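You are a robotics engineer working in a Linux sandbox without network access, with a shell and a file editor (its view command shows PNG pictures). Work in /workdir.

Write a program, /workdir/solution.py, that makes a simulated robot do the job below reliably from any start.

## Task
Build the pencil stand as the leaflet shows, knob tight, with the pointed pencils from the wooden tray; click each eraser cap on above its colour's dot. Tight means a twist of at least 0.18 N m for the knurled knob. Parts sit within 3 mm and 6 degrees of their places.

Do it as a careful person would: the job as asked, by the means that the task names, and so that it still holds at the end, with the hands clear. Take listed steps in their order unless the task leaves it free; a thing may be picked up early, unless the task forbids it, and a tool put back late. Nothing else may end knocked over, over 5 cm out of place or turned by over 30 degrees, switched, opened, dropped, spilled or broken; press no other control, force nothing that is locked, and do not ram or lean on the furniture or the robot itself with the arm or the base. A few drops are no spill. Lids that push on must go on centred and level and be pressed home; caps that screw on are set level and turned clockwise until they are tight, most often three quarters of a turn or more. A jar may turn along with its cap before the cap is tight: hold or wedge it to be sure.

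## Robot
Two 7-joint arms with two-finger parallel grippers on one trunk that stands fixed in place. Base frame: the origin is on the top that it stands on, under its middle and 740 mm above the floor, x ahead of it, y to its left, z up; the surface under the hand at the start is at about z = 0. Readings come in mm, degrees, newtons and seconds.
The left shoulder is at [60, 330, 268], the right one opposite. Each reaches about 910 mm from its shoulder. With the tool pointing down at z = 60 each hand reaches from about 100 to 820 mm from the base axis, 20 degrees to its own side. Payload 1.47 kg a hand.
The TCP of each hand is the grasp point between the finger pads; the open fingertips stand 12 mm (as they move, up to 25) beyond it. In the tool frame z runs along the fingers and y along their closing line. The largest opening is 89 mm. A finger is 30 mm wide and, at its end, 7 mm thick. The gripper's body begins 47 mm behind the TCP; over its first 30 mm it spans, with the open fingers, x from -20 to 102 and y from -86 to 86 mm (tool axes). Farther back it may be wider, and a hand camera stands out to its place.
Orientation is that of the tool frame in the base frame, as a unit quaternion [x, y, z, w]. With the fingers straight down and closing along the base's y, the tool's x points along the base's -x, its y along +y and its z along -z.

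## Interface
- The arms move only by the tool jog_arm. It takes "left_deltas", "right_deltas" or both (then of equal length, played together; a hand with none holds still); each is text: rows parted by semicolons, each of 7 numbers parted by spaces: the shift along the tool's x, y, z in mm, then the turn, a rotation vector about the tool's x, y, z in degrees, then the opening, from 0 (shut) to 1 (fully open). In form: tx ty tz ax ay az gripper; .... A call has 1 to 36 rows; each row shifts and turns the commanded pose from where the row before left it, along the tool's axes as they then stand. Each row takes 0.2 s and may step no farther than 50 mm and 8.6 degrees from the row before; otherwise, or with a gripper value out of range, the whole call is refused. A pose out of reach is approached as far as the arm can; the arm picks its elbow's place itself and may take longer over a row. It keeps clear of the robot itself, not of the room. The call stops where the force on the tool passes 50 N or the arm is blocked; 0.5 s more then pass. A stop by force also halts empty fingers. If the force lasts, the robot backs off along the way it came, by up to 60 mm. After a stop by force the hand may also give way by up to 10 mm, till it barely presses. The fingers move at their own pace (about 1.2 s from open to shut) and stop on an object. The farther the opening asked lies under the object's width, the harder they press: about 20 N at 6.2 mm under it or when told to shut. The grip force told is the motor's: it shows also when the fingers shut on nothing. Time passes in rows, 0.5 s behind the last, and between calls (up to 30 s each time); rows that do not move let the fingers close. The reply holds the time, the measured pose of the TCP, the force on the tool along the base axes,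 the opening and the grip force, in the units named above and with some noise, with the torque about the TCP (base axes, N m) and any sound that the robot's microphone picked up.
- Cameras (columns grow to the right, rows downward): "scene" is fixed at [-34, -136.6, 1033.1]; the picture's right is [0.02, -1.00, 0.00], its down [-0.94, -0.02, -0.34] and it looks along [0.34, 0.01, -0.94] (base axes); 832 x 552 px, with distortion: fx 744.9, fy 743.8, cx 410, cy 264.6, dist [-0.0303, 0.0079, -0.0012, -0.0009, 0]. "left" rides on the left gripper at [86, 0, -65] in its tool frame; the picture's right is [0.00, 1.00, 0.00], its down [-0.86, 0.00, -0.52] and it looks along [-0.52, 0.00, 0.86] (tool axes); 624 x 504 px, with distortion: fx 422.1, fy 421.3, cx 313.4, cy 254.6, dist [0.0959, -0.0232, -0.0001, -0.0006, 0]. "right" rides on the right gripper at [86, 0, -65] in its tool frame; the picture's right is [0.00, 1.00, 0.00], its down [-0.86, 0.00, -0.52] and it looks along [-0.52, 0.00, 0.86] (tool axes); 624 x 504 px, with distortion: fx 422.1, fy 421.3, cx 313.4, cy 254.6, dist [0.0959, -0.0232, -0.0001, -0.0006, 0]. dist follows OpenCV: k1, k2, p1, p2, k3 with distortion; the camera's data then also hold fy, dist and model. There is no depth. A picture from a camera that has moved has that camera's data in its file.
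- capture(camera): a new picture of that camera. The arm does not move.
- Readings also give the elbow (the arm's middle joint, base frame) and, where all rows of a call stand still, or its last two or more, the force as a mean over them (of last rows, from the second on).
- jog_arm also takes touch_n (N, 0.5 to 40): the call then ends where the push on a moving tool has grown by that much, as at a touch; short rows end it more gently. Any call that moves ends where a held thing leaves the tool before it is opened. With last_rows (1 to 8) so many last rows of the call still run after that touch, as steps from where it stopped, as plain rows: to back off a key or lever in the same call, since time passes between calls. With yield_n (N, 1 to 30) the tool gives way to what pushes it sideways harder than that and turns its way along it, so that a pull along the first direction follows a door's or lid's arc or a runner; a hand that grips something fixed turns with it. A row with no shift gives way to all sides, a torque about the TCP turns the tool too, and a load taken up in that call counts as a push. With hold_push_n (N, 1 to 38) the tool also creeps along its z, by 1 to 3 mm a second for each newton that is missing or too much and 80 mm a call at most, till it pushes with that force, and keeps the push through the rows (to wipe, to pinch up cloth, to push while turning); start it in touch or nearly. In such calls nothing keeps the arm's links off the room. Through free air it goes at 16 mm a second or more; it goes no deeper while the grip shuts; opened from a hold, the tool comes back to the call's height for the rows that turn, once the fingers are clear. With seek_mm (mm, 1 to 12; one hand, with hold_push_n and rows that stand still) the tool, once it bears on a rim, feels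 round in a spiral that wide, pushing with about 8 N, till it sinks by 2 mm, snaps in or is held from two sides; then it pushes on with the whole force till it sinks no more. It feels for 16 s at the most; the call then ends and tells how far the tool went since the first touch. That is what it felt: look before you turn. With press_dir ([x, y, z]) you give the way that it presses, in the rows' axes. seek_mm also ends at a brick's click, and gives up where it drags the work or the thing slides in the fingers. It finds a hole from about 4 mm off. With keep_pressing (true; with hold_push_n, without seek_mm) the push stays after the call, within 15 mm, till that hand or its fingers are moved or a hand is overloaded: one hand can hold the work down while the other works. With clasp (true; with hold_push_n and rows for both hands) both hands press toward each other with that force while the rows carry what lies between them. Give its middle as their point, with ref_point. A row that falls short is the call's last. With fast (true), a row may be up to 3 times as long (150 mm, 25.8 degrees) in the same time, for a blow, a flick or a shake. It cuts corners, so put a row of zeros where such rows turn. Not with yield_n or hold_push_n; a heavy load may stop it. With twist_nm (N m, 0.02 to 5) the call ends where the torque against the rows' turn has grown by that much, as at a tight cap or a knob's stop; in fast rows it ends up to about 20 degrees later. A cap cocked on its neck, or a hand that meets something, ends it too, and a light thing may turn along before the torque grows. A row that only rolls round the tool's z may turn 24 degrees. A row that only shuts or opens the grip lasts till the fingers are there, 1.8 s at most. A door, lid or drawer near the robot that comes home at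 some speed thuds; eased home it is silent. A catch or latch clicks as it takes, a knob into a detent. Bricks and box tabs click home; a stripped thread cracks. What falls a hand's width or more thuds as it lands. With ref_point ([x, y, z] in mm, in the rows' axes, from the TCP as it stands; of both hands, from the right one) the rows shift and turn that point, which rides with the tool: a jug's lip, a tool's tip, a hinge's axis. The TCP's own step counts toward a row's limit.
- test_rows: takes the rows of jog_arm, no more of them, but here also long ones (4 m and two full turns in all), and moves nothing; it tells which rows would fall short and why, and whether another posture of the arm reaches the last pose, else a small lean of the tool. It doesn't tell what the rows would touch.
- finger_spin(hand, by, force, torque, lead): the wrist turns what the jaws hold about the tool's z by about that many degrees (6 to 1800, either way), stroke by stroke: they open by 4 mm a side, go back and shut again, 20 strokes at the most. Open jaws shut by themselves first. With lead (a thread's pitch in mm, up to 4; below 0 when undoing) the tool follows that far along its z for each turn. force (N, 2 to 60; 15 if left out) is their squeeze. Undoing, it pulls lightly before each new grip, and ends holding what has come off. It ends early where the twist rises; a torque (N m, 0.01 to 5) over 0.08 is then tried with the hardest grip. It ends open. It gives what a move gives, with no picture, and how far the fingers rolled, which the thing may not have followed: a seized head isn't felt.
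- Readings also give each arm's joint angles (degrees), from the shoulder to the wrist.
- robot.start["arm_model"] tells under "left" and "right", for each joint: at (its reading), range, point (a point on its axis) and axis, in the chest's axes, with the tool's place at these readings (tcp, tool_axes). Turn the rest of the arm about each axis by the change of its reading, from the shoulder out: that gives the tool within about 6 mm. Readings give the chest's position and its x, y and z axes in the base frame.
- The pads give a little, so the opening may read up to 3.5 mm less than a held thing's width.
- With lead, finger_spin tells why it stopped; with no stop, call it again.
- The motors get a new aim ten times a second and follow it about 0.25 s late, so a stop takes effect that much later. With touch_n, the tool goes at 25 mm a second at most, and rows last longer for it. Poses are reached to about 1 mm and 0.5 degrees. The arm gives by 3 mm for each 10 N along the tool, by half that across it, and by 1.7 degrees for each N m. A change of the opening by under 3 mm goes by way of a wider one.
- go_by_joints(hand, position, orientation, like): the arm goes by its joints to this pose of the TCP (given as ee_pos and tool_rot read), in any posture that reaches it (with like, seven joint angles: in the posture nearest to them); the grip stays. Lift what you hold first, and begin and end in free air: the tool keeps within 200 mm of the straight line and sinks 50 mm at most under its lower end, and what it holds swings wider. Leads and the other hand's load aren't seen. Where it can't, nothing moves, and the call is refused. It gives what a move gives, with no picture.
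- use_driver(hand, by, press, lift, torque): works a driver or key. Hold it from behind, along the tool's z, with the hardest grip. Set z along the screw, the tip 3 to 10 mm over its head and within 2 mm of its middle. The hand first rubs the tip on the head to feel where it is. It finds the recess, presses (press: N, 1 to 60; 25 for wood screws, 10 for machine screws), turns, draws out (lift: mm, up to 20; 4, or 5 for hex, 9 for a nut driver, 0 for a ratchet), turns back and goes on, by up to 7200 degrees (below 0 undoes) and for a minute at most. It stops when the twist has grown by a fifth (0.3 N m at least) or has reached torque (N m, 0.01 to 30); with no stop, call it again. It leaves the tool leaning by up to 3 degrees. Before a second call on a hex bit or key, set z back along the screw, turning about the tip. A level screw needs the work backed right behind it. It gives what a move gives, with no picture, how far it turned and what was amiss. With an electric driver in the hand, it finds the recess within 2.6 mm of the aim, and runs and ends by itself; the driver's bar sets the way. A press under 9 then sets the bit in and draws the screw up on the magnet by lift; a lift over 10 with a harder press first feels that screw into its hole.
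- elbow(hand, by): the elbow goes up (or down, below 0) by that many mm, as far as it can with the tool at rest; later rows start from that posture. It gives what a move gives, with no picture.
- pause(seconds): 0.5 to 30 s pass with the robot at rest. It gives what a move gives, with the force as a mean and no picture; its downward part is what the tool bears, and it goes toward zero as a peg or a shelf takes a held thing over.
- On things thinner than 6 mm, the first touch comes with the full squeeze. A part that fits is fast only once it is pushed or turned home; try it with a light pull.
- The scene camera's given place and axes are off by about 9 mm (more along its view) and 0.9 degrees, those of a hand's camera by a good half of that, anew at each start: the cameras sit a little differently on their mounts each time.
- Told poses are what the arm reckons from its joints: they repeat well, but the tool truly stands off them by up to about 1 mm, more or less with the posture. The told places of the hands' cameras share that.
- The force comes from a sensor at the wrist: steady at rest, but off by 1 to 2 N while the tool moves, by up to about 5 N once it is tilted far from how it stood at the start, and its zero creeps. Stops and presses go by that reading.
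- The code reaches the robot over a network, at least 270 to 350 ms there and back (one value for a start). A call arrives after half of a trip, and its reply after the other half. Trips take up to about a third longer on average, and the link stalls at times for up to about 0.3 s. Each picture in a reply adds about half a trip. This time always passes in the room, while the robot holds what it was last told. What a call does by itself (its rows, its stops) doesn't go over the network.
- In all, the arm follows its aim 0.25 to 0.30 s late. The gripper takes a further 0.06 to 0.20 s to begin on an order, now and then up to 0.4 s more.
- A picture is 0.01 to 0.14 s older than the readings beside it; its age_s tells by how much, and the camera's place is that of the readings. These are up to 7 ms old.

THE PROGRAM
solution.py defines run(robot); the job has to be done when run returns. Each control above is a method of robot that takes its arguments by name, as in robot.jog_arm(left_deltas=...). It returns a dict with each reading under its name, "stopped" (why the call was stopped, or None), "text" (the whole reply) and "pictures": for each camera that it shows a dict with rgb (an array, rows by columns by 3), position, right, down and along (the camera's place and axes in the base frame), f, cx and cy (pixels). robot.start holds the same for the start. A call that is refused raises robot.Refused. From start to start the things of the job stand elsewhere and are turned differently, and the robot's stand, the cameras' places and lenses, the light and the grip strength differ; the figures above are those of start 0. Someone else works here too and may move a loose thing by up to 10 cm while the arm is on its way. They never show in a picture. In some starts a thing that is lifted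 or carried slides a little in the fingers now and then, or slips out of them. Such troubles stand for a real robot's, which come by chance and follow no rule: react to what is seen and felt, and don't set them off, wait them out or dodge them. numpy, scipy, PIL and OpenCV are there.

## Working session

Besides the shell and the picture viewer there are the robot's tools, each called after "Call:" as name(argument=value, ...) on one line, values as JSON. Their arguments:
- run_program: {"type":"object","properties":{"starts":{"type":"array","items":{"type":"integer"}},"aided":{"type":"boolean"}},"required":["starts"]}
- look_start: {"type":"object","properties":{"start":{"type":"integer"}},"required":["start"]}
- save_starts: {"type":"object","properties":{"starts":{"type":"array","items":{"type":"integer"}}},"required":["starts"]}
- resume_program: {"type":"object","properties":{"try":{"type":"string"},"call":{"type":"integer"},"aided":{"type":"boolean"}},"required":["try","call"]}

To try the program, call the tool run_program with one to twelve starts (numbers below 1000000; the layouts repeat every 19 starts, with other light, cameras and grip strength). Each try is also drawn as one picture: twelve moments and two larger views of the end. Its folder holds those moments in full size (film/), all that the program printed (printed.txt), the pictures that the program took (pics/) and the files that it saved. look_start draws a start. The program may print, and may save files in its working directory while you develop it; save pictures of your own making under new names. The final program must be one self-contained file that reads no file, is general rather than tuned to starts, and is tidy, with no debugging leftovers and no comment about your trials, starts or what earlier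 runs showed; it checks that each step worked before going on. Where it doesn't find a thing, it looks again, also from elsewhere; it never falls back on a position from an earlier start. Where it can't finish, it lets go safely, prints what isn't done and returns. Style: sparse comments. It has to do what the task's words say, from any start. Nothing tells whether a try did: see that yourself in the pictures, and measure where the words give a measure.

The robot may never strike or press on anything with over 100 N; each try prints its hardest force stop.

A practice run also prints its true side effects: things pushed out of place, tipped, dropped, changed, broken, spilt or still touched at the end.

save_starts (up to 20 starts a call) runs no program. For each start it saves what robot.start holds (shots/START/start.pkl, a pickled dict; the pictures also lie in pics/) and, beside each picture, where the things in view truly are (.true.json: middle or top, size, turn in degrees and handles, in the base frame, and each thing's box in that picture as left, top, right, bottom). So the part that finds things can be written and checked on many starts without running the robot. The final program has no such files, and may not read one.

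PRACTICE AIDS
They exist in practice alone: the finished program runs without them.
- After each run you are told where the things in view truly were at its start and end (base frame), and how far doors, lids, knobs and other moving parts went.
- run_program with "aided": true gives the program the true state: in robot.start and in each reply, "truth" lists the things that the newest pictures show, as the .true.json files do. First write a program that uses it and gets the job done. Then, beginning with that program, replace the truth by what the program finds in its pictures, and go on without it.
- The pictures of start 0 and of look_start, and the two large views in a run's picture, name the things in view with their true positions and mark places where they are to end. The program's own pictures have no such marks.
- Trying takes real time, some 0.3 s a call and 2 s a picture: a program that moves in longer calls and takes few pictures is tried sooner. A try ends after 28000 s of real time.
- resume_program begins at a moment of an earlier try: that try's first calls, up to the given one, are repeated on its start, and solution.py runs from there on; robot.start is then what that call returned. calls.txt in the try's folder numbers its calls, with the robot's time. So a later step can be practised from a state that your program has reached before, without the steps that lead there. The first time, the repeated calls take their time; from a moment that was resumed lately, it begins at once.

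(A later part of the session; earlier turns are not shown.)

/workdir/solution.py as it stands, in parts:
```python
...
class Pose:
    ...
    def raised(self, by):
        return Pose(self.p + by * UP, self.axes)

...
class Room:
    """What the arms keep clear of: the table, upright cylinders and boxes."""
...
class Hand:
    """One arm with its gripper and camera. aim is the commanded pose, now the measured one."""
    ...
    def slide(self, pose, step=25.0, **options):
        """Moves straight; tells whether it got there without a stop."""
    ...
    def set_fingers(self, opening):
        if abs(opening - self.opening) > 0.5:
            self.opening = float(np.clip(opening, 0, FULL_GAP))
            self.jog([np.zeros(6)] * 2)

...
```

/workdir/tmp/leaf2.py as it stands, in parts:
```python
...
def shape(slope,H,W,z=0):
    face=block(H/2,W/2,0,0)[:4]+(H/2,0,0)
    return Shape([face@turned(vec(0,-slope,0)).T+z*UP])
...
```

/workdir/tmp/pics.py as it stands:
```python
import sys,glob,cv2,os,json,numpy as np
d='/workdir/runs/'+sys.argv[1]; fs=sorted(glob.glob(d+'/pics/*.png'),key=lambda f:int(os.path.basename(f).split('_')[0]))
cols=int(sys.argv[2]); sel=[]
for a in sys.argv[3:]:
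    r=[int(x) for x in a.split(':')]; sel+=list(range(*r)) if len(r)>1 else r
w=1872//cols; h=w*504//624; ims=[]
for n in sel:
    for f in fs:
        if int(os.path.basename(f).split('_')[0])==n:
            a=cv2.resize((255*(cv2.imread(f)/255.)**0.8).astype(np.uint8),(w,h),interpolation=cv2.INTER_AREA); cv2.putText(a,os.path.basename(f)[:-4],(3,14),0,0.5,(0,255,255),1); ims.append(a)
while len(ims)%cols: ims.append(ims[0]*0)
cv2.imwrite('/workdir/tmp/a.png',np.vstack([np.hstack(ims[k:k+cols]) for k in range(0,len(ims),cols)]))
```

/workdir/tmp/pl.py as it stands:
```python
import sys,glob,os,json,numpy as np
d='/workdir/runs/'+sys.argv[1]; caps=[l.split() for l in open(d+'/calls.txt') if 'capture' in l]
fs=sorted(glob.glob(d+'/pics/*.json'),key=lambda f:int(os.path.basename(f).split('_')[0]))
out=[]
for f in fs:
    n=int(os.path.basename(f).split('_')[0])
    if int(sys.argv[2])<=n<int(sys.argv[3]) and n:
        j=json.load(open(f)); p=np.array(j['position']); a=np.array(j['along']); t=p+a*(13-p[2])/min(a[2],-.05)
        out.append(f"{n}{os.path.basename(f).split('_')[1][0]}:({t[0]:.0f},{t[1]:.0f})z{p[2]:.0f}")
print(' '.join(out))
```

View /workdir/tmp/ends062.png

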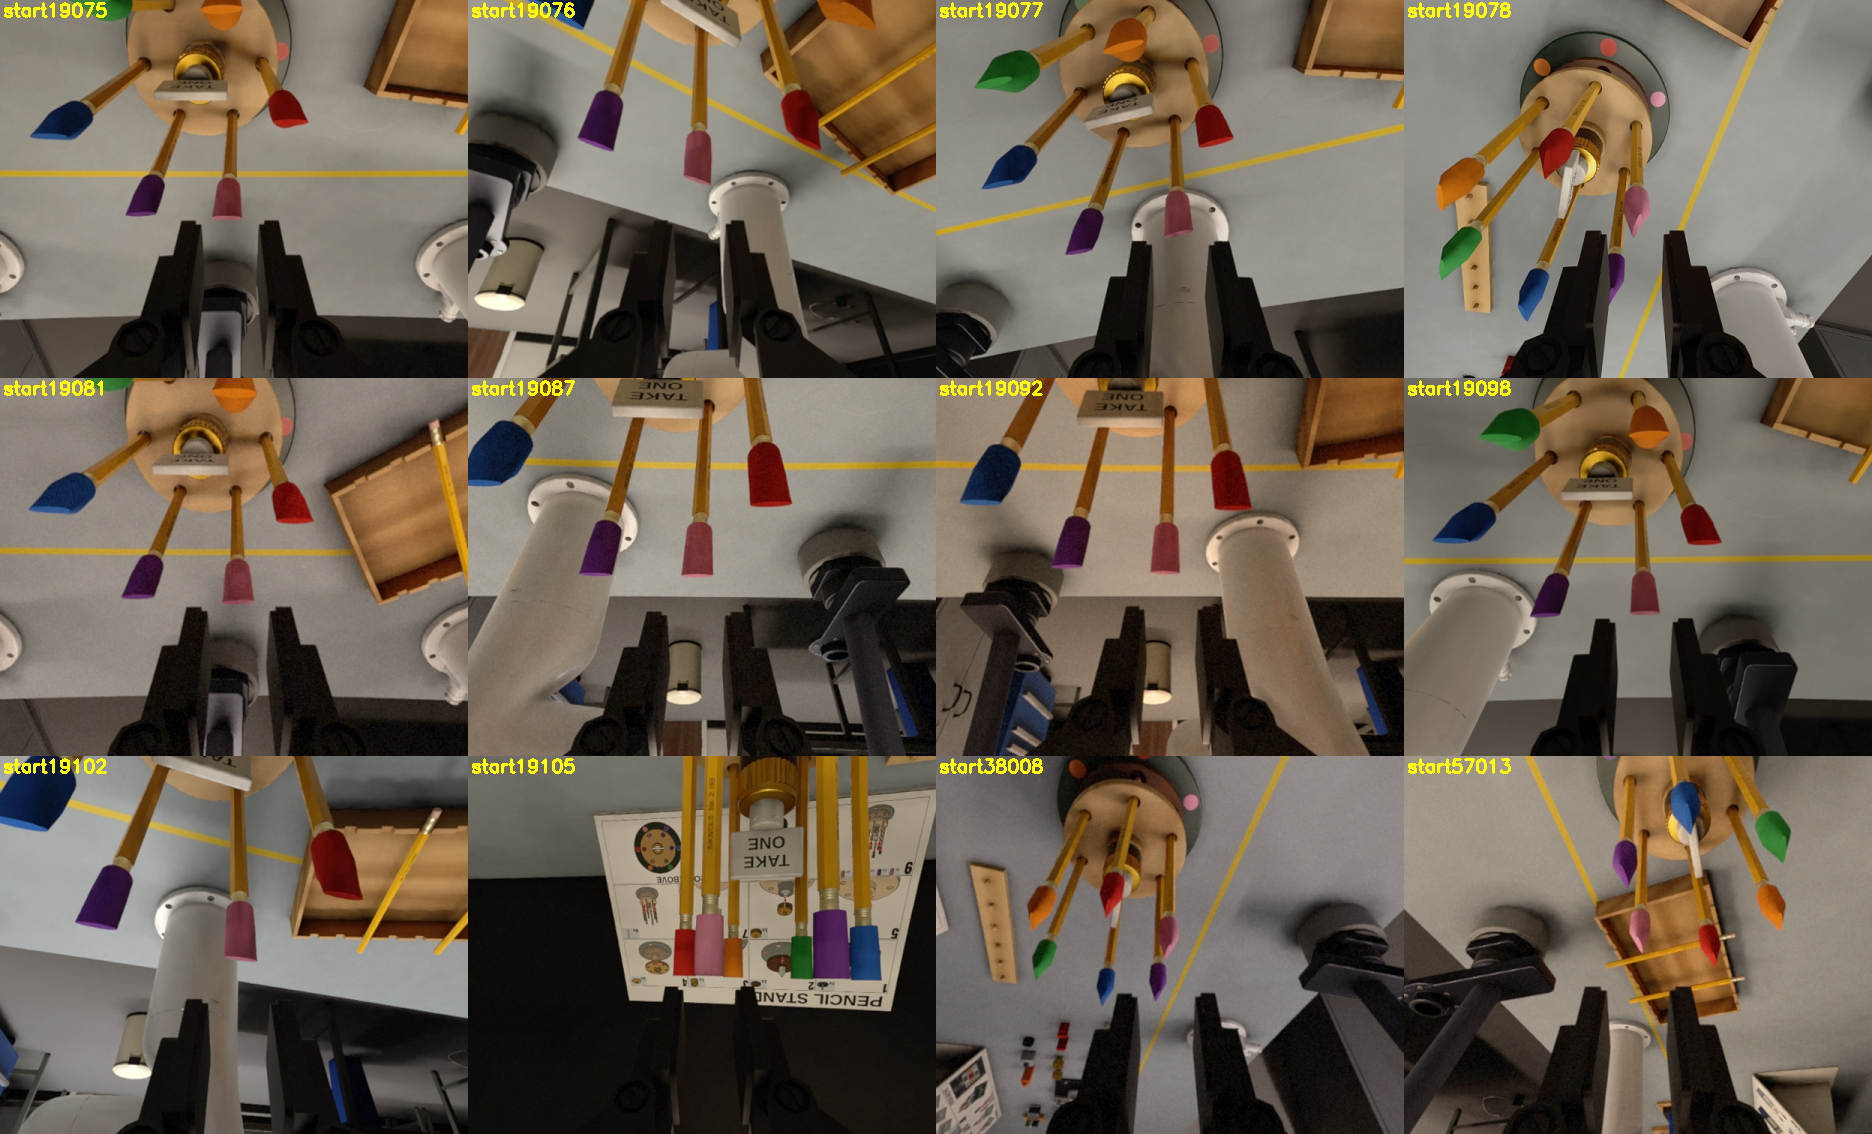

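```bash
cd /workdir && for r in 062_start19075 062_start19105 061_start19074 062_start38008 061_start19073; do echo "== $r"; python3 tmp/pl.py $r 90 2000 | sed 's/z[0-9]*//g'; done
```

```text
== 062_start19075
91r:(222,97) 98r:(221,96) 103r:(244,-285) 112r:(250,-262) 121l:(534,394) 125l:(530,395) 132l:(530,395) 137l:(278,49) 145l:(282,43) 156r:(285,317) 161r:(282,317) 167r:(282,316) 171r:(292,-44) 182r:(172,156) 186r:(170,155) 197r:(172,155) 200r:(171,155) 210l:(80,172) 215l:(69,213) 221l:(70,214) 226l:(278,158) 233l:(283,144) 238l:(404,206) 243l:(398,164) 247l:(408,207) 254l:(408,207) 258l:(282,43) 265l:(285,38) 271l:(413,145) 275l:(415,144) 281l:(415,143) 286l:(282,43) 300l:(266,40) 308r:(296,21) 311r:(299,-14) 320l:(376,360) 324l:(369,365) 330l:(369,364) 334l:(319,75) 343l:(318,82) 350r:(336,-319) 355r:(303,-308) 361r:(302,-308) 366r:(212,28) 386r:(237,26) 391r:(255,-305) 395r:(259,-303) 398r:(371,-318) 401r:(320,-413) 406r:(285,-402) 412r:(286,-403) 417r:(467,50) 425r:(445,51) 430r:(355,-215) 434r:(319,-214) 440r:(323,-214) 444r:(217,21) 452r:(239,16) 456r:(343,-287) 460r:(311,-276) 466r:(310,-277) 471r:(245,169) 491r:(339,-286) 495r:(310,-276) 501r:(310,-276) 505r:(244,170) 519r:(252,143) 523r:(362,-289) 526r:(357,-193) 530r:(324,-181) 536r:(324,-182) 542r:(247,90) 549r:(258,70) 553r:(326,-308) 556r:(320,-392) 559r:(330,-382) 563r:(295,-371) 569r:(296,-371) 576r:(424,22) 586r:(402,17) 588r:(402,17) 597l:(177,289) 601l:(110,279) 608l:(110,279) 620l:(170,-43) 626l:(172,-48) 632l:(173,-48) 636l:(215,-38) 644l:(215,-38) 646l:(215,-38) 651l:(442,334) 656l:(414,337) 662l:(415,339) 666l:(142,107) 673l:(135,115) 675l:(135,115) 680l:(437,17) 685l:(407,8) 691l:(407,7) 695l:(232,243) 702l:(231,248) 704l:(231,248) 709l:(560,312) 713l:(561,316) 719l:(562,315) 723l:(217,51) 731l:(211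,51) 733l:(211,51) 736l:(230,214) 741l:(431,90) 745l:(433,94) 751l:(433,94) 755l:(177,29) 762l:(173,23) 764l:(173,23) 769l:(406,315) 774l:(410,314) 781l:(410,314) 785l:(179,-17) 792l:(173,-16)
== 062_start19105
91r:(306,-405) 96r:(292,60) 102r:(209,12) 109r:(208,11) 113r:(56,-248) 122r:(78,-235) 127r:(485,-98) 132r:(481,-100) 139r:(481,-100) 144r:(279,-138) 152r:(284,-133) 157r:(113,142) 162r:(70,148) 168r:(70,148) 173r:(210,-207) 181r:(219,-197) 190l:(564,227) 194l:(567,223) 200l:(567,222) 206l:(295,-48) 214l:(299,-55) 218l:(357,168) 222l:(357,168) 229l:(358,168) 233l:(295,-49) 247l:(329,-32) 255r:(296,-82) 258r:(329,-67) 268l:(563,325) 274l:(558,334) 281l:(559,333) 285l:(322,-25) 293l:(321,-19) 302r:(302,-380) 306r:(269,-396) 312r:(269,-396) 317r:(218,-35) 324r:(239,-41) 329r:(149,-298) 332r:(154,-303) 335r:(265,-398) 339r:(267,-289) 343r:(237,-304) 349r:(238,-304) 354r:(359,-195) 365r:(352,-170) 370r:(311,-411) 374r:(278,-425) 377r:(370,-395) 383r:(368,-396) 388r:(119,125) 398r:(154,85) 402r:(198,-327) 406r:(204,-323) 410r:(266,-397) 413r:(280,-318) 417r:(250,-334) 423r:(255,-332) 427r:(356,-203) 438r:(344,-183) 444r:(334,-471) 448r:(301,-485) 454r:(304,-484) 458r:(249,-13) 479r:(327,-473) 484r:(301,-487) 488r:(427,-442) 494r:(427,-440) 498r:(-1305,2716) 518r:(331,-472) 522r:(302,-482) 528r:(295,-487) 532r:(249,-13) 543r:(258,-33) 547r:(344,-519) 553r:(371,-506) 559r:(370,-506) 565r:(1233,-376) 576r:(993,-311) 578r:(993,-311) 589l:(432,-157) 593l:(401,-164) 599l:(401,-163) 604l:(82,-74) 611l:(77,-72) 613l:(77,-72) 618l:(286,157) 622l:(287,153) 628l:(286,153) 632l:(257,-116) 639l:(255,-115) 641l:(255,-115) 647l:(547,147) 651l:(550,147) 657l:(551,147) 662l:(260,-44) 669l:(253,-43) 671l:(253,-43) 674l:(224,-217) 682r:(362,-223) 687r:(360,-226) 693r:(359,-226) 698r:(219,-51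) 705r:(215,-48) 707r:(215,-48) 710r:(233,113) 719l:(388,18) 724l:(388,22) 730l:(388,22) 736l:(181,-73) 743l:(177,-69) 745l:(177,-69) 755r:(514,145) 761r:(519,151) 771l:(439,152) 778l:(440,150) 783l:(2120,-462) 787l:(401,-49) 791l:(2192,-481) 798l:(2236,-493)
== 061_start19074
93r:(233,107) 99r:(186,24) 106r:(186,25) 111r:(121,-306) 120r:(134,-284) 129l:(365,328) 133l:(360,327) 140l:(360,327) 144l:(240,7) 153l:(245,-1) 158l:(99,200) 164l:(81,237) 170l:(80,237) 174l:(190,92) 181l:(198,79) 186l:(138,67) 190l:(139,63) 197l:(139,63) 201l:(243,1) 209l:(246,-4) 213l:(338,167) 217l:(340,165) 228l:(316,144) 231l:(337,164) 236l:(341,164) 242l:(342,164) 246l:(243,0) 261l:(233,0) 269r:(243,-38) 272r:(271,-15) 282l:(534,195) 287l:(535,203) 294l:(535,202) 298l:(270,24) 307l:(291,127) 311l:(290,133) 318l:(291,132) 322l:(271,24) 330l:(270,31) 339r:(333,-396) 343r:(300,-399) 349r:(300,-399) 354r:(168,14) 365r:(188,9) 369r:(341,-373) 374r:(306,-366) 381r:(308,-366) 387r:(271,-150) 394r:(271,-126) 399r:(339,-266) 406r:(471,-278) 412r:(471,-279) 417r:(-1021,2221) 424r:(-622,1535) 428r:(124,-118) 432r:(340,-300) 441l:(468,-311) 447l:(466,-310) 460l:(248,-2609) 467l:(242,-1830) 472l:(46,-71) 479r:(348,-214) 484r:(452,-213) 490r:(452,-213) 496r:(-1425,2814) 506r:(-944,2010) 512r:(346,-172) 518r:(452,-182) 524r:(451,-182) 530r:(3458,805) 541r:(2577,570) 543r:(2577,570) 554l:(21,181) 560l:(40,202) 566l:(42,202) 572l:(24,-89) 580l:(8,-86) 582l:(8,-86) 592r:(368,231) 596r:(369,236) 602r:(368,236) 605r:(207,-67) 613r:(202,-65) 615r:(202,-65) 624l:(426,-19) 629l:(423,-23) 635l:(423,-23) 640l:(205,-23) 648l:(204,-24) 650l:(204,-24) 653l:(219,-190) 658l:(445,-68) 664l:(442,-72) 670l:(442,-72) 675l:(166,0) 682l:(163,-0) 684l:(163,-0) 687l:(182,165) 698r:(261,264) 703r:(257,269) 709r:(257,270) 714r:(130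,-23) 721r:(130,-26) 723r:(130,-26) 728r:(447,-131) 735r:(449,-127) 741r:(448,-127) 745r:(283,-154) 752r:(287,-155)
== 062_start38008
93r:(260,-364) 98r:(294,54) 104r:(229,-14) 120l:(295,58) 123l:(295,57) 126l:(378,75) 131l:(282,98) 138l:(280,98) 142l:(243,204) 151l:(249,179) 158l:(181,-89) 163l:(180,-86) 170l:(180,-86) 174l:(291,-43) 182l:(295,-48) 193r:(297,257) 197r:(292,256) 209r:(228,184) 214r:(289,256) 218r:(287,255) 224r:(287,256) 228r:(270,-125) 235r:(277,-122) 245l:(629,190) 249l:(629,200) 256l:(629,200) 262l:(299,-55) 270l:(302,-61) 275l:(486,-133) 279l:(489,-136) 286l:(489,-136) 290l:(295,-49) 304l:(326,-34) 312r:(295,-82) 315r:(329,-68) 325l:(128,192) 329l:(148,227) 335l:(147,227) 339l:(321,80) 348l:(322,93) 357r:(185,-176) 360r:(189,-173) 364r:(277,-332) 367r:(248,-438) 371r:(213,-436) 377r:(214,-436) 381r:(218,-37) 398r:(237,-42) 402r:(273,-286) 406r:(239,-278) 413r:(241,-278) 417r:(359,-195) 424r:(352,-173) 428r:(276,-247) 434r:(239,-246) 440r:(241,-247) 444r:(232,-43) 454r:(251,-59) 459r:(261,-353) 463r:(227,-340) 469r:(227,-340) 474r:(356,-201) 491r:(344,-181) 497r:(256,-376) 501r:(223,-373) 507r:(225,-373) 511r:(247,-10) 519r:(258,-31) 523r:(234,-476) 528r:(206,-467) 534r:(206,-467) 539r:(408,-193) 546r:(389,-181) 548r:(389,-181) 555r:(548,179) 560r:(547,183) 566r:(547,185) 570r:(269,-228) 577r:(271,-232) 579r:(271,-232) 583r:(417,139) 589r:(412,143) 595r:(412,142) 599r:(258,-117) 606r:(256,-119) 608r:(256,-119) 617l:(529,289) 622l:(532,284) 629l:(532,285) 633l:(257,-72) 640l:(253,-71) 642l:(253,-71) 645l:(272,-237) 649l:(437,-11) 654l:(437,-13) 660l:(437,-13) 666l:(222,-24) 673l:(214,-27) 675l:(214,-27) 678l:(283,119) 684l:(175,-2) 690l:(173,-6) 696l:(172,-6) 700l:(180,-72) 708l:(175,-70) 710l:(175,-70) 719r:(320,152) 724r:(319,156) 730r:(319,156) 734r:(182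,-117) 741r:(179,-116) 744r:(234,82)
== 061_start19073
92r:(295,-473) 97r:(305,-41) 103r:(238,-109) 110r:(237,-109) 115r:(99,-412) 124r:(116,-396) 129r:(412,-54) 133r:(410,-55) 140r:(410,-56) 144r:(267,-225) 152r:(273,-220) 157r:(179,137) 161r:(176,137) 168r:(176,136) 171r:(267,-223) 179r:(273,-222) 189l:(655,58) 193l:(661,60) 200l:(661,60) 205l:(293,-150) 216l:(348,-19) 220l:(346,-24) 226l:(347,-24) 231l:(293,-151) 238l:(296,-156) 243l:(461,203) 247l:(464,202) 258l:(435,207) 261l:(464,174) 265l:(467,171) 269l:(536,211) 274l:(537,210) 280l:(537,209) 284l:(294,-152) 299l:(311,-136) 308r:(295,-174) 311r:(334,-169) 315r:(338,131) 321r:(335,122) 327r:(336,125) 330r:(317,-265) 338r:(318,-271) 344r:(314,-587) 350r:(345,-578) 356r:(346,-578) 362r:(-488,-653) 372r:(-300,-552) 377r:(301,-484) 382r:(266,-494) 388r:(270,-494) 392r:(283,-89) 402r:(297,-110) 407r:(307,-557) 412r:(279,-556) 418r:(281,-556) 423r:(355,-294) 437r:(349,-266) 443r:(299,-452) 447r:(263,-462) 453r:(264,-461) 457r:(246,-111) 465r:(257,-131) 469r:(287,-398) 474r:(254,-398) 480r:(255,-398) 485r:(351,-302) 493r:(342,-281) 498r:(282,-358) 502r:(244,-368) 508r:(248,-366) 513r:(281,-70) 524r:(281,-93) 526r:(281,-93) 530r:(510,-239) 535r:(549,27) 539r:(548,32) 545r:(548,33) 549r:(217,-238) 556r:(213,-236) 559r:(213,-236) 564r:(399,78) 569r:(396,81) 575r:(395,83) 579r:(254,-217) 586r:(249,-219) 588r:(249,-219) 592r:(513,-297) 599r:(515,-301) 605r:(514,-301) 609r:(254,-172) 616r:(246,-174) 618r:(246,-174) 621r:(267,-338) 626r:(160,-178) 630r:(154,-207) 637r:(155,-208) 641r:(145,25) 648r:(141,34) 650r:(141,34) 654r:(543,172) 658r:(547,174) 664r:(547,174) 668r:(178,-172) 675r:(174,-171) 678r:(174,-171) 683r:(444,-256) 687r:(415,-257) 693r:(415,-257) 697r:(33,-216) 704r:(27,-215)
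```

```bash
cd /workdir && cat > tmp/multi.py <<'EOF'
import sys,glob,cv2,os,numpy as np
rows=[]
for spec in sys.argv[1:]:
    run,ns=spec.split('='); ims=[]
    for n in map(int,ns.split(',')):
        f=glob.glob('/workdir/runs/%s/pics/%03d_*.png'%(run,n))[0]
        a=cv2.resize((255*(cv2.imread(f)/255.)**0.8).astype(np.uint8),(267,216),interpolation=cv2.INTER_AREA); cv2.putText(a,run[-5:]+' '+str(n),(3,14),0,0.5,(0,255,255),1); ims.append(a)
    while len(ims)<7: ims.append(ims[0]*0)
    rows.append(np.hstack(ims))
cv2.imwrite('/workdir/tmp/a.png',np.vstack(rows))
EOF
python3 tmp/multi.py 062_start19075=167,171,182,186,197,200,210 062_start19075=456,466,471,491,495,505,519 062_start19105=454,458,479,494,498,518,543 062_start19105=755,761,771,778,783,787,798 061_start19074=213,217,228,231,294,298,307 062_start38008=104,120,123,126,197,209,214 061_start19073=200,205,216,226,247,258,261
```

```text
(no output)
```

View /workdir/tmp/a.png

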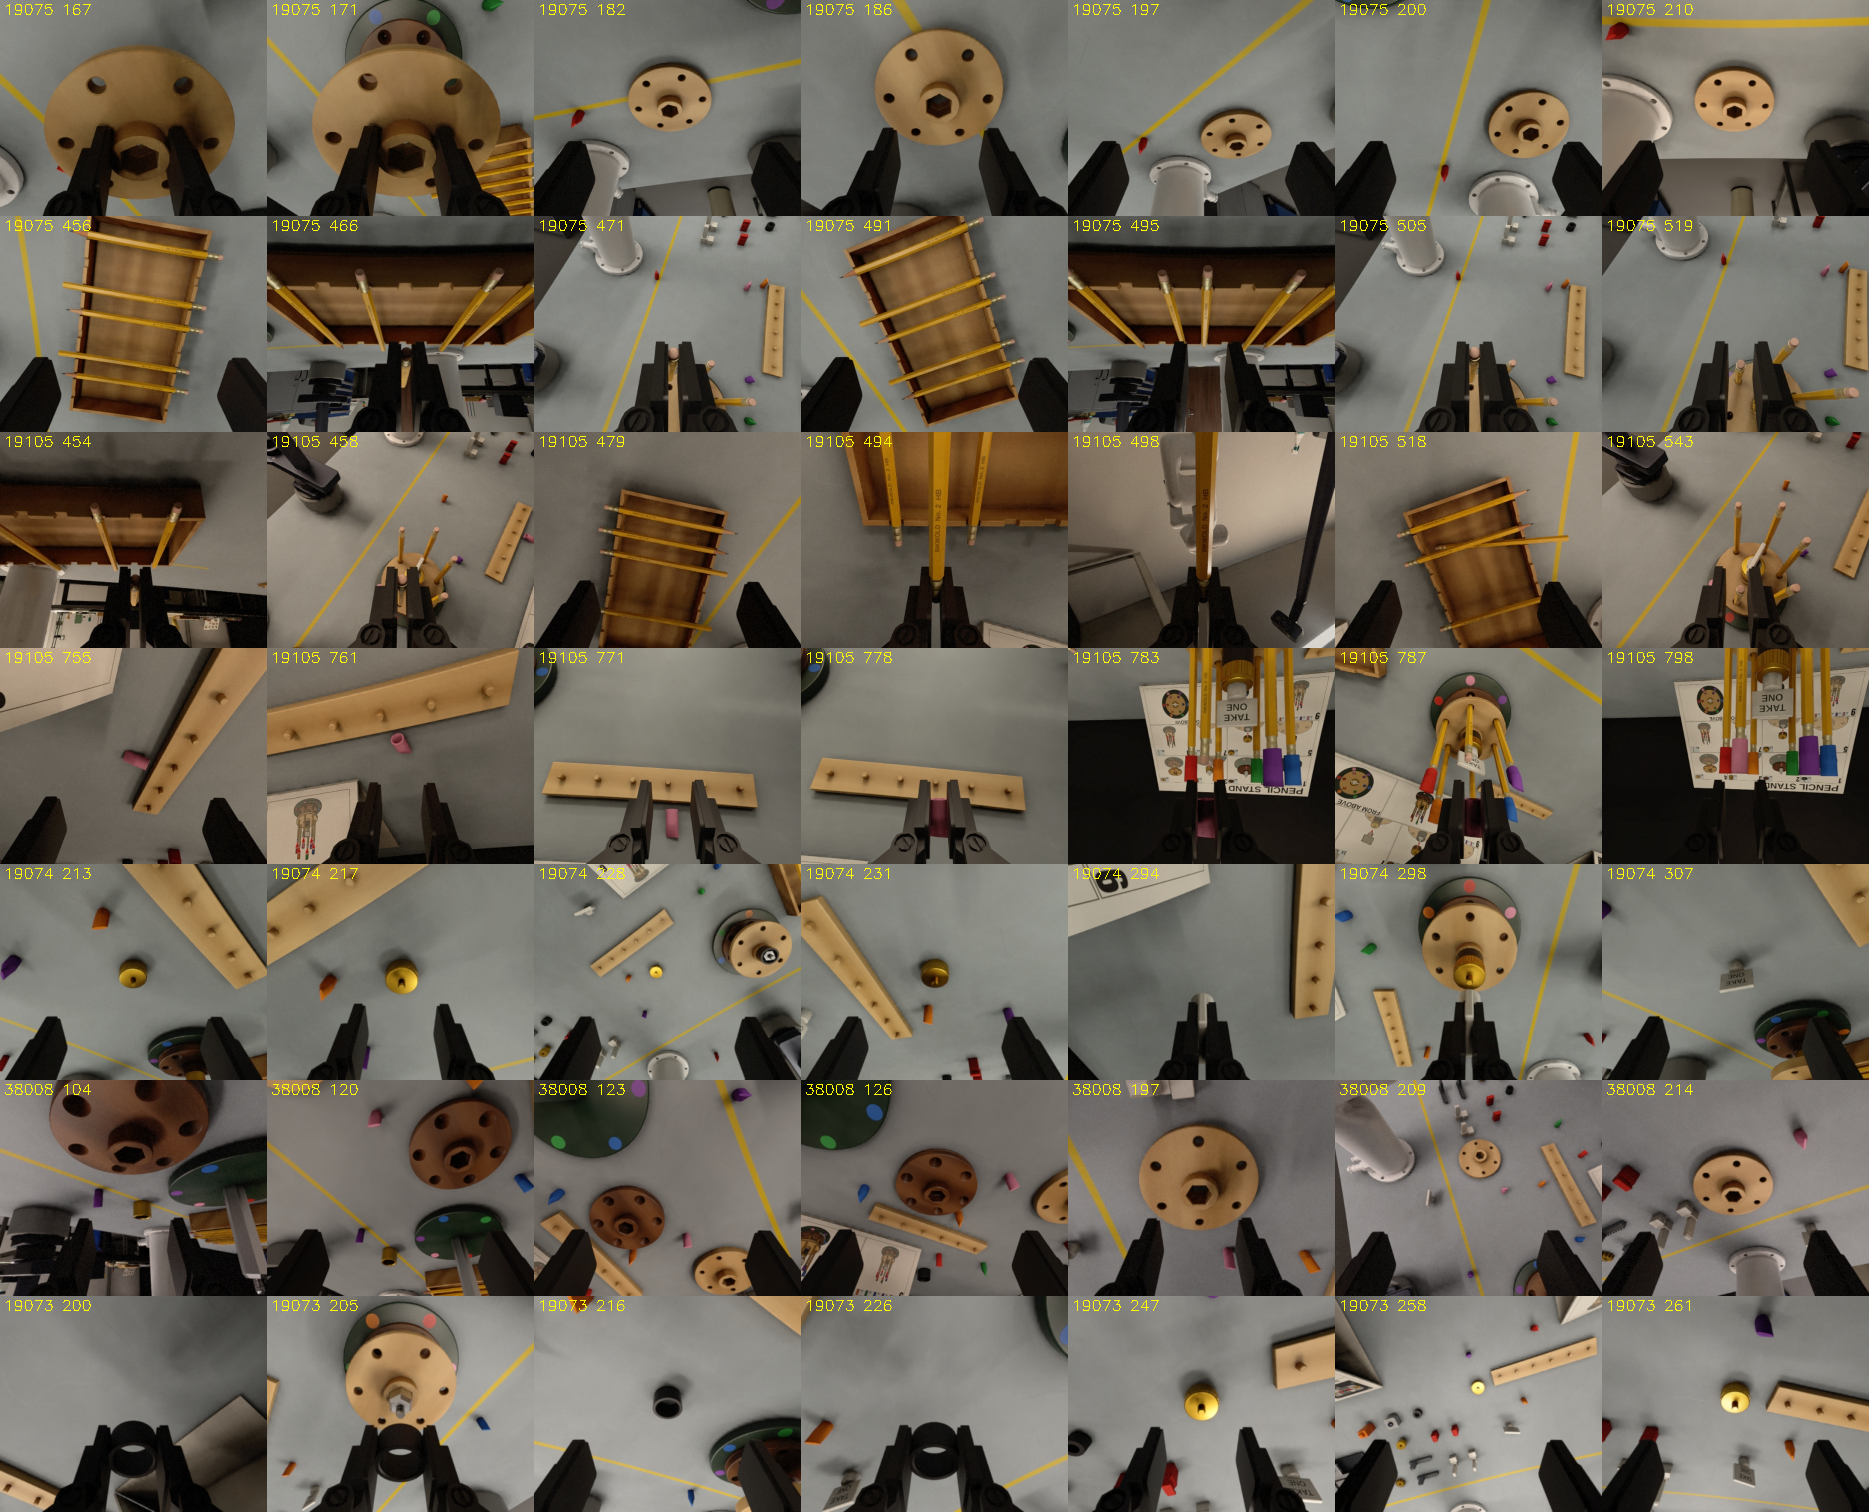

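```bash
cd /workdir && python3 tmp/pics.py 062_start19105 4 444 448 479 484 488 494 518 522 528 547 553 559; awk '$1>=395 && $1<=470 {printf "%s:%s ", $1, $4}' runs/062_start19105/calls.txt
```

```text
395:go_by_joints 396:go_by_joints 397:pause 398:capture 399:jog_arm 400:go_by_joints 401:pause 402:capture 403:jog_arm 404:jog_arm 405:jog_arm 406:jog_arm 407:pause 408:capture 409:go_by_joints 410:go_by_joints 411:pause 412:capture 413:jog_arm 414:jog_arm 415:jog_arm 416:jog_arm 417:jog_arm 418:jog_arm 419:jog_arm 420:jog_arm 421:jog_arm 422:jog_arm 423:go_by_joints 424:go_by_joints 425:go_by_joints 426:jog_arm 427:jog_arm 428:jog_arm 429:jog_arm 430:go_by_joints 431:pause 432:capture 433:jog_arm 434:go_by_joints 435:pause 436:capture 437:go_by_joints 438:go_by_joints 439:pause 440:capture 441:jog_arm 442:jog_arm 443:jog_arm 444:jog_arm 445:pause 446:capture 447:go_by_joints 448:go_by_joints 449:pause 450:capture 451:jog_arm 452:jog_arm 453:jog_arm 454:jog_arm 455:jog_arm 456:jog_arm 457:jog_arm 458:jog_arm 459:jog_arm 460:jog_arm 461:go_by_joints 462:go_by_joints 463:jog_arm 464:jog_arm 465:jog_arm 466:jog_arm 467:go_by_joints 468:pause 469:capture 470:jog_arm 
```

View /workdir/tmp/a.png

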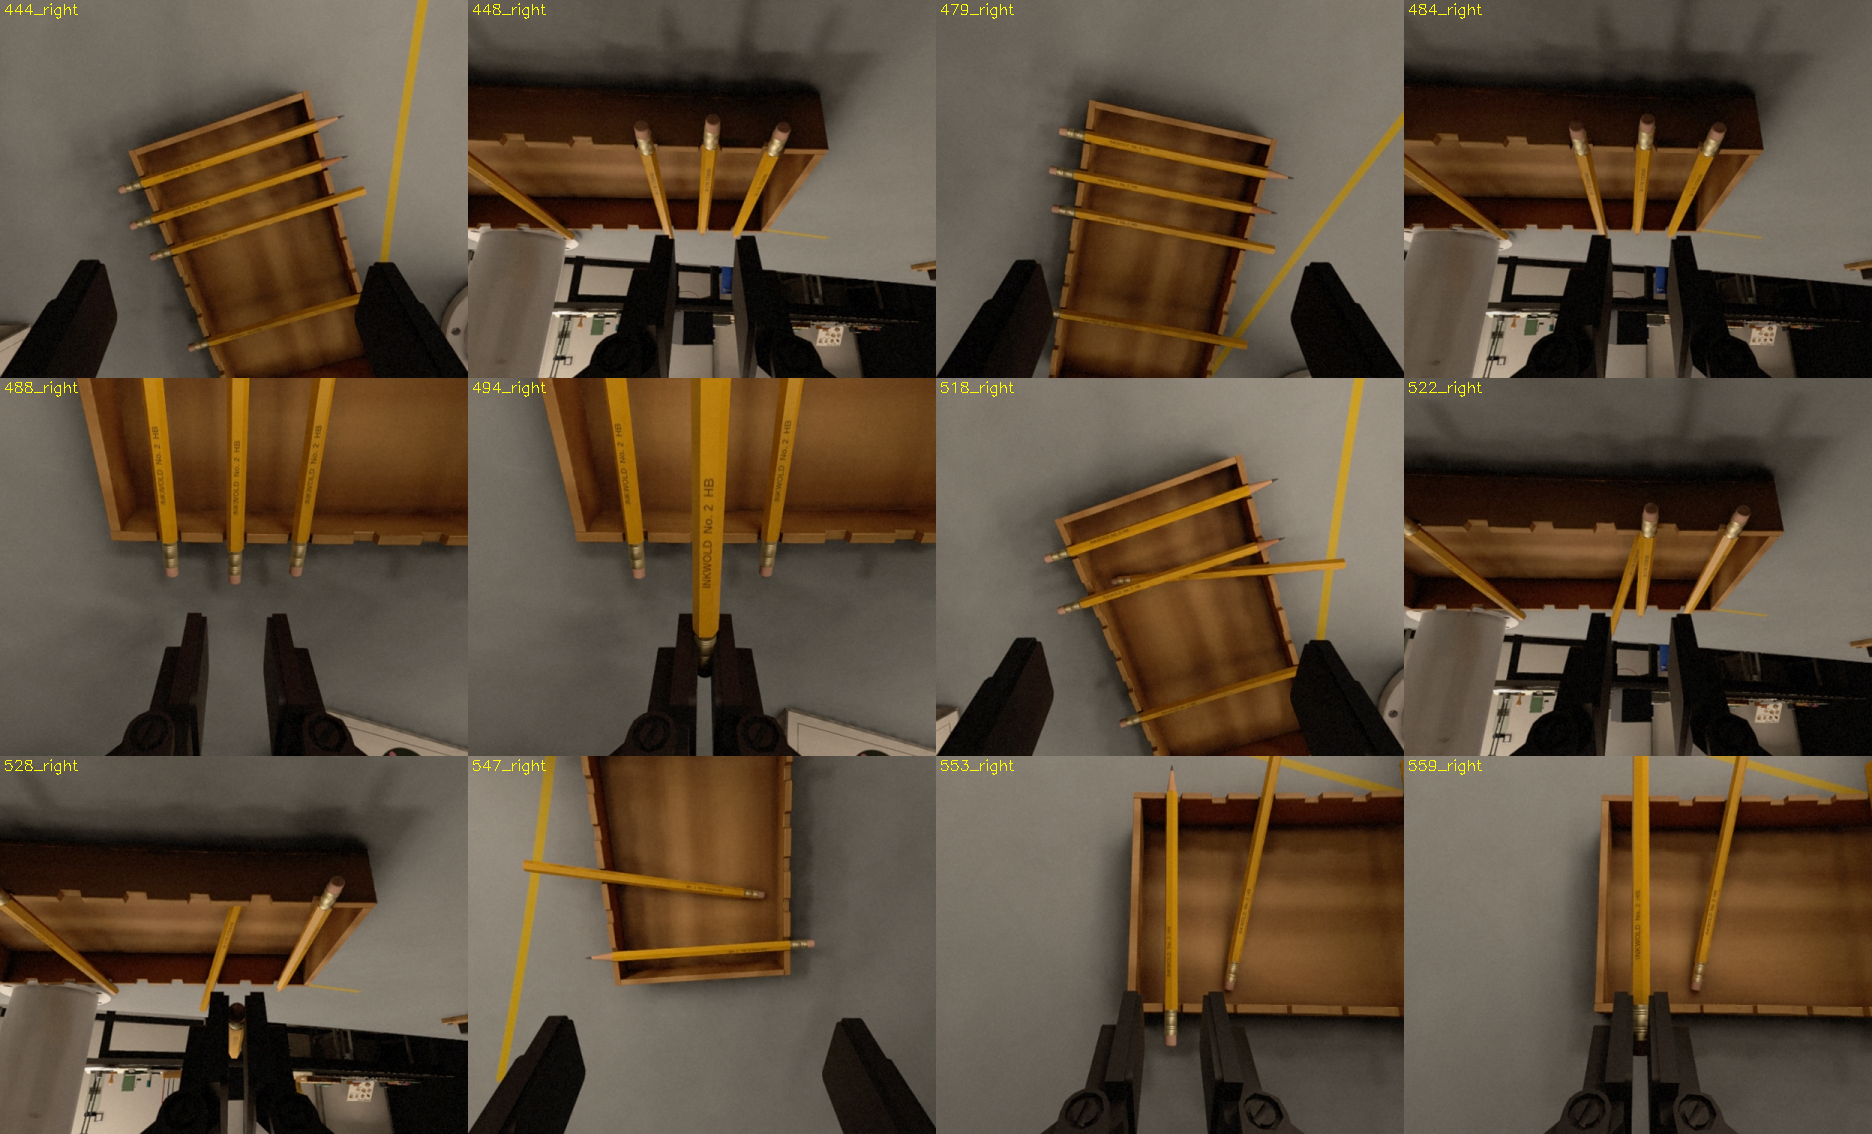

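```bash
cd /workdir && cat > dev/probe.py <<'EOF'

def run(robot):
    def shot(tag):
        r=robot.capture(camera='right'); s=robot.capture(camera='scene')
        print(tag,r['right_ee_pos'],r['right_finger_gap'],r['right_wrist_force'],[ (t['name'],t['centre'],t.get('tilt')) for t in (s.get('truth') or []) if 'pencil' in t['name'] and t['centre'][1]<-400])
    h=Hand(robot,'right',Room()); h.opening=0
    shot('hover')
    h.slide(h.aim.raised(-59),step=3,touch_n=3); print(h.stopped); shot('down')
    h.set_fingers(h.gap+8); shot('open')
    h.slide(h.aim.raised(58)); shot('up')
EOF
cat final_v4.py dev/probe.py > solution.py; sed -n '459,468p' runs/062_start19105/calls.txt
```

```text
459 1025.7 s jog_arm
460 1027.3 s jog_arm
461 1029.1 s go_by_joints
462 1032.7 s go_by_joints
463 1037.6 s jog_arm
464 1039.4 s jog_arm
465 1040.8 s jog_arm
466 1043.8 s jog_arm
467 1046.1 s go_by_joints
468 1047.4 s pause
```

Call:
resume_program(try="062_start19105", call=462, aided=true)

```text
start 19105: the program crashed; ended at 1034 s after 2 calls; force stops 0; side effects: ps pencil4 is still touched; picture: runs/063_start19105/film.png
truly, at the start (base frame, mm): socket disc middle [290.0, 61.0, 14.0], turned -89.0 degrees; brass spacer middle [482.0, -96.0, 13.0], turned 153.0 degrees; guide disc middle [110.0, 144.0, 13.0], turned -82.0 degrees; top collar middle [564.0, 222.0, 10.0], turned 84.0 degrees; pointed pencil middle [266.0, -294.0, 35.0], turned -161.0 degrees; pointed pencil middle [279.0, -324.0, 35.0], turned 19.0 degrees; pointed pencil middle [299.0, -384.0, 35.0], turned -161.0 degrees; pointed pencil middle [308.0, -415.0, 35.0], turned -161.0 degrees; pointed pencil middle [331.0, -475.0, 34.0], turned 19.0 degrees; pointed pencil middle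 [338.0, -506.0, 35.0], turned -161.0 degrees; knurled knob middle [355.0, 170.0, 13.0], turned 102.0 degrees; small sign middle [560.0, 328.0, 20.0], turned 102.0 degrees; eraser cap middle [429.0, -158.0, 13.0], turned 116.0 degrees; eraser cap middle [285.0, 156.0, 13.0], turned -168.0 degrees; eraser cap middle [546.0, 146.0, 13.0], turned -75.0 degrees; eraser cap middle [360.0, -221.0, 13.0], turned 170.0 degrees
truly, at the end (base frame, mm): socket disc middle [320.0, -95.0, 28.0], turned -90.0 degrees; brass spacer middle [320.0, -95.0, 55.0], turned 153.0 degrees; guide disc middle [320.0, -95.0, 81.0], turned -30.0 degrees; top collar middle [320.0, -95.0, 104.0], turned 39.0 degrees; pointed pencil middle [320.0, -50.0, 113.0], turned -76.0 degrees; pointed pencil middle [282.0, -72.0, 113.0], turned -61.0 degrees; pointed pencil middle [356.0, -72.0, 113.0], turned 165.0 degrees; pointed pencil middle [360.0, -116.0, 113.0], turned 133.0 degrees; pointed pencil middle [331.0, -473.0, 99.0], turned -160.0 degrees; pointed pencil middle [339.0, -516.0, 35.0], turned 109.0 degrees; knurled knob middle [320.0, -95.0, 126.0], turned 47.0 degrees; small sign middle [320.0, -95.0, 150.0], turned 90.0 degrees; eraser cap middle [429.0, -158.0, 13.0], turned 116.0 degrees; eraser cap middle [285.0, 156.0, 13.0], turned -168.0 degrees; eraser cap middle [546.0, 146.0, 13.0], turned -75.0 degrees; eraser cap middle [360.0, -221.0, 13.0], turned 170.0 degrees
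Traceback (most recent call last):
  File "solution.py", line 1932, in run
    shot('hover')
    ~~~~^^^^^^^^^
  File "solution.py", line 1930, in shot
    print(tag,r['right_ee_pos'],r['right_finger_gap'],r['right_wrist_force'],[ (t['name'],t['centre'],t.get('tilt')) for t in (s.get('truth') or []) if 'pencil' in t['name'] and t['centre'][1]<-400])
              ~^^^^^^^^^^^^^^^^
KeyError: 'right_ee_pos'
```

```bash
cd /workdir && cp final_v4.py solution.py && md5sum solution.py
```

```text
57a79866e45f23a53af405a6308ec3b3  solution.py
```

```bash
cd /workdir && python3 - <<'EOF'
import glob,cv2,numpy as np
fs=sorted(glob.glob('runs/063_start19105/pics/*.png')); print(fs[-4:])
ims=[cv2.imread(f) for f in fs[-2:]]
ims=[cv2.resize(a,(a.shape[1]*600//a.shape[0],600)) for a in ims]
cv2.imwrite('tmp/a.png',(255*(np.hstack(ims)/255.)**0.8).astype(np.uint8))
EOF
```

```text
['runs/063_start19105/pics/513_right.png', 'runs/063_start19105/pics/514_scene.png']
```

View /workdir/tmp/a.png

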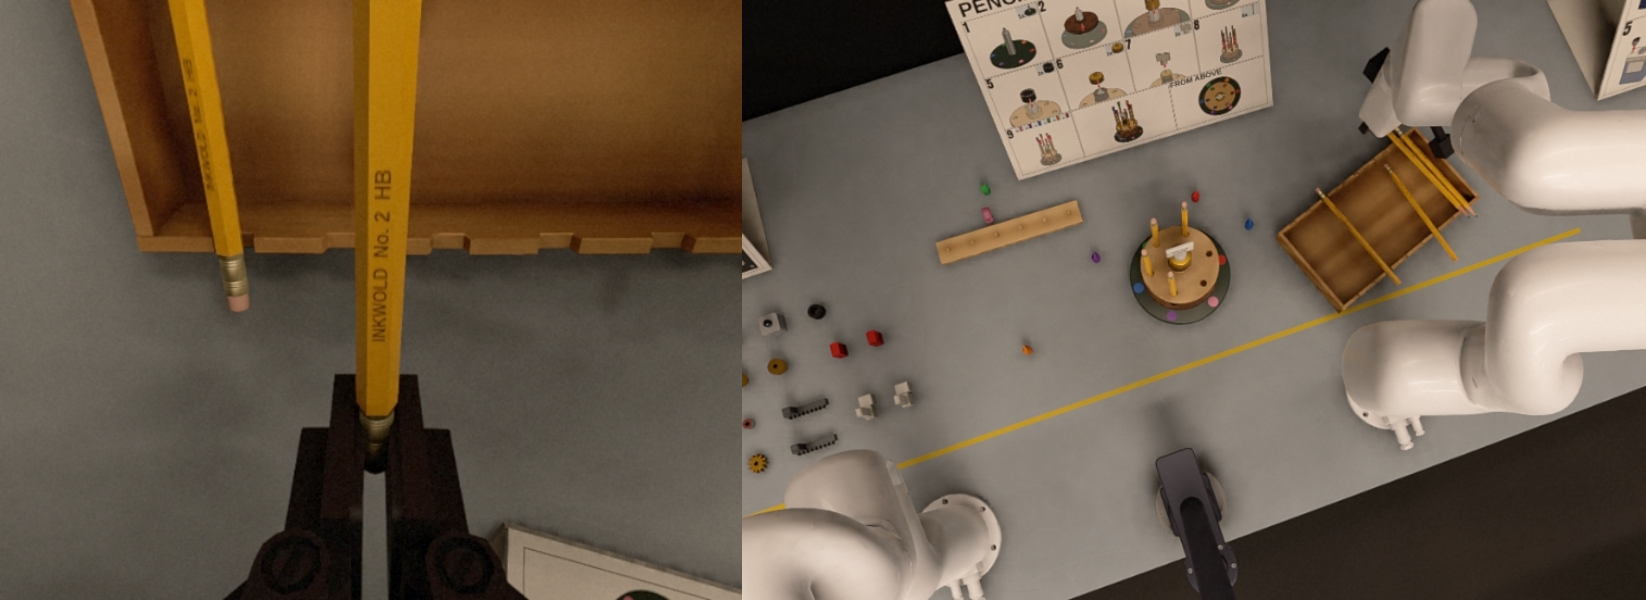

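```bash
cd /workdir && ls runs/062_start19105/film | head -20; python3 -c "
import cv2,glob
for f in sorted(glob.glob('/workdir/runs/062_start19105/film/*'))[-3:]: print(f,cv2.imread(f).shape)
print(cv2.imread('/workdir/runs/062_start19105/film.png').shape)"
```

```text
00_0s.png
01_37s.png
02_77s.png
03_117s.png
04_210s.png
05_291s.png
06_503s.png
07_704s.png
08_976s.png
09_1144s.png
10_1337s.png
11_1525s.png
/workdir/runs/062_start19105/film/09_1144s.png (400, 640, 3)
/workdir/runs/062_start19105/film/10_1337s.png (400, 640, 3)
/workdir/runs/062_start19105/film/11_1525s.png (400, 640, 3)
(1000, 1280, 3)
```

View /workdir/runs/062_start19105/film.png

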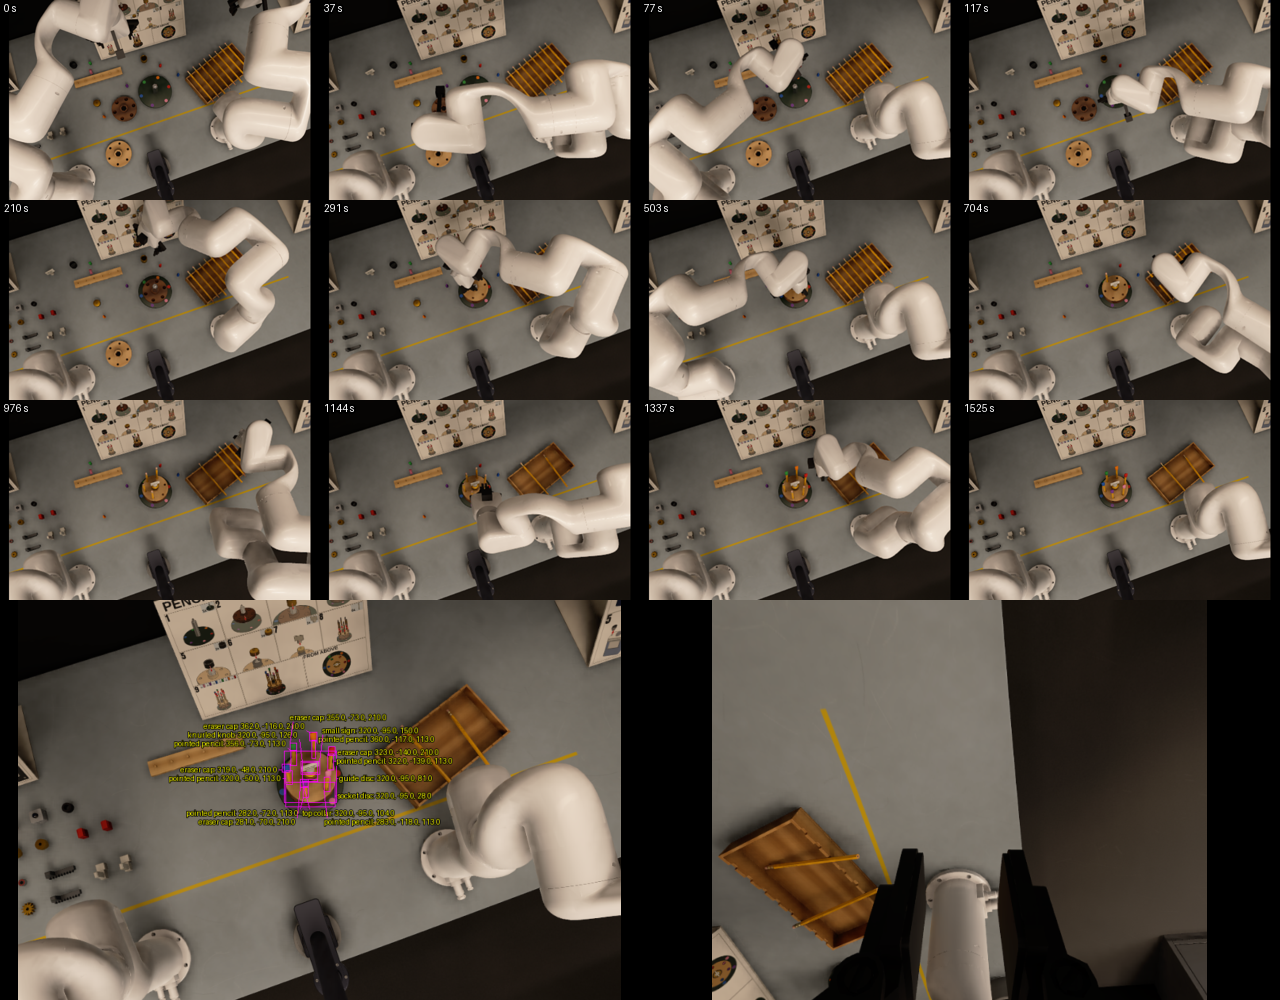

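```bash
cd /workdir && cat > tmp/trays.py <<'EOF'
import cv2,glob,numpy as np,sys
ims=[]
for d in sorted(glob.glob('/workdir/runs/'+sys.argv[1])):
    fs=sorted(glob.glob(d+'/film/*.png')); fr=[cv2.imread(f) for f in fs]
    def tray(a):
        h=cv2.cvtColor(cv2.GaussianBlur(a,(0,0),1.5),cv2.COLOR_BGR2HSV); m=((h[...,0]>6)&(h[...,0]<24)&(h[...,1]>150)&(h[...,2]>25)).astype(np.uint8)
        m=cv2.morphologyEx(m,cv2.MORPH_OPEN,np.ones((7,7))); n,l,s,c=cv2.connectedComponentsWithStats(m)
        if n<2: return 0,(0,0)
        k=1+s[1:,4].argmax(); return s[k,4],c[k]
    first=max(fr[:6],key=lambda a:tray(a)[0]); last=max(fr[-2:],key=lambda a:tray(a)[0])
    x,y=map(int,tray(first)[1]); crop=lambda a:cv2.copyMakeBorder(a,78,78,78,78,0)[y:y+156,x:x+156]
    a=(255*(np.hstack([crop(first),crop(last)])/255.)**0.7).astype(np.uint8); cv2.putText(a,d[-5:],(3,14),0,0.5,(0,255,255),1); ims.append(a)
while len(ims)%6: ims.append(ims[0]*0)
cv2.imwrite('/workdir/tmp/a.png',np.vstack([np.hstack(ims[k:k+6]) for k in range(0,len(ims),6)]))
EOF
python3 tmp/trays.py '0[56][1267]_*'
```

```text
(no output)
```

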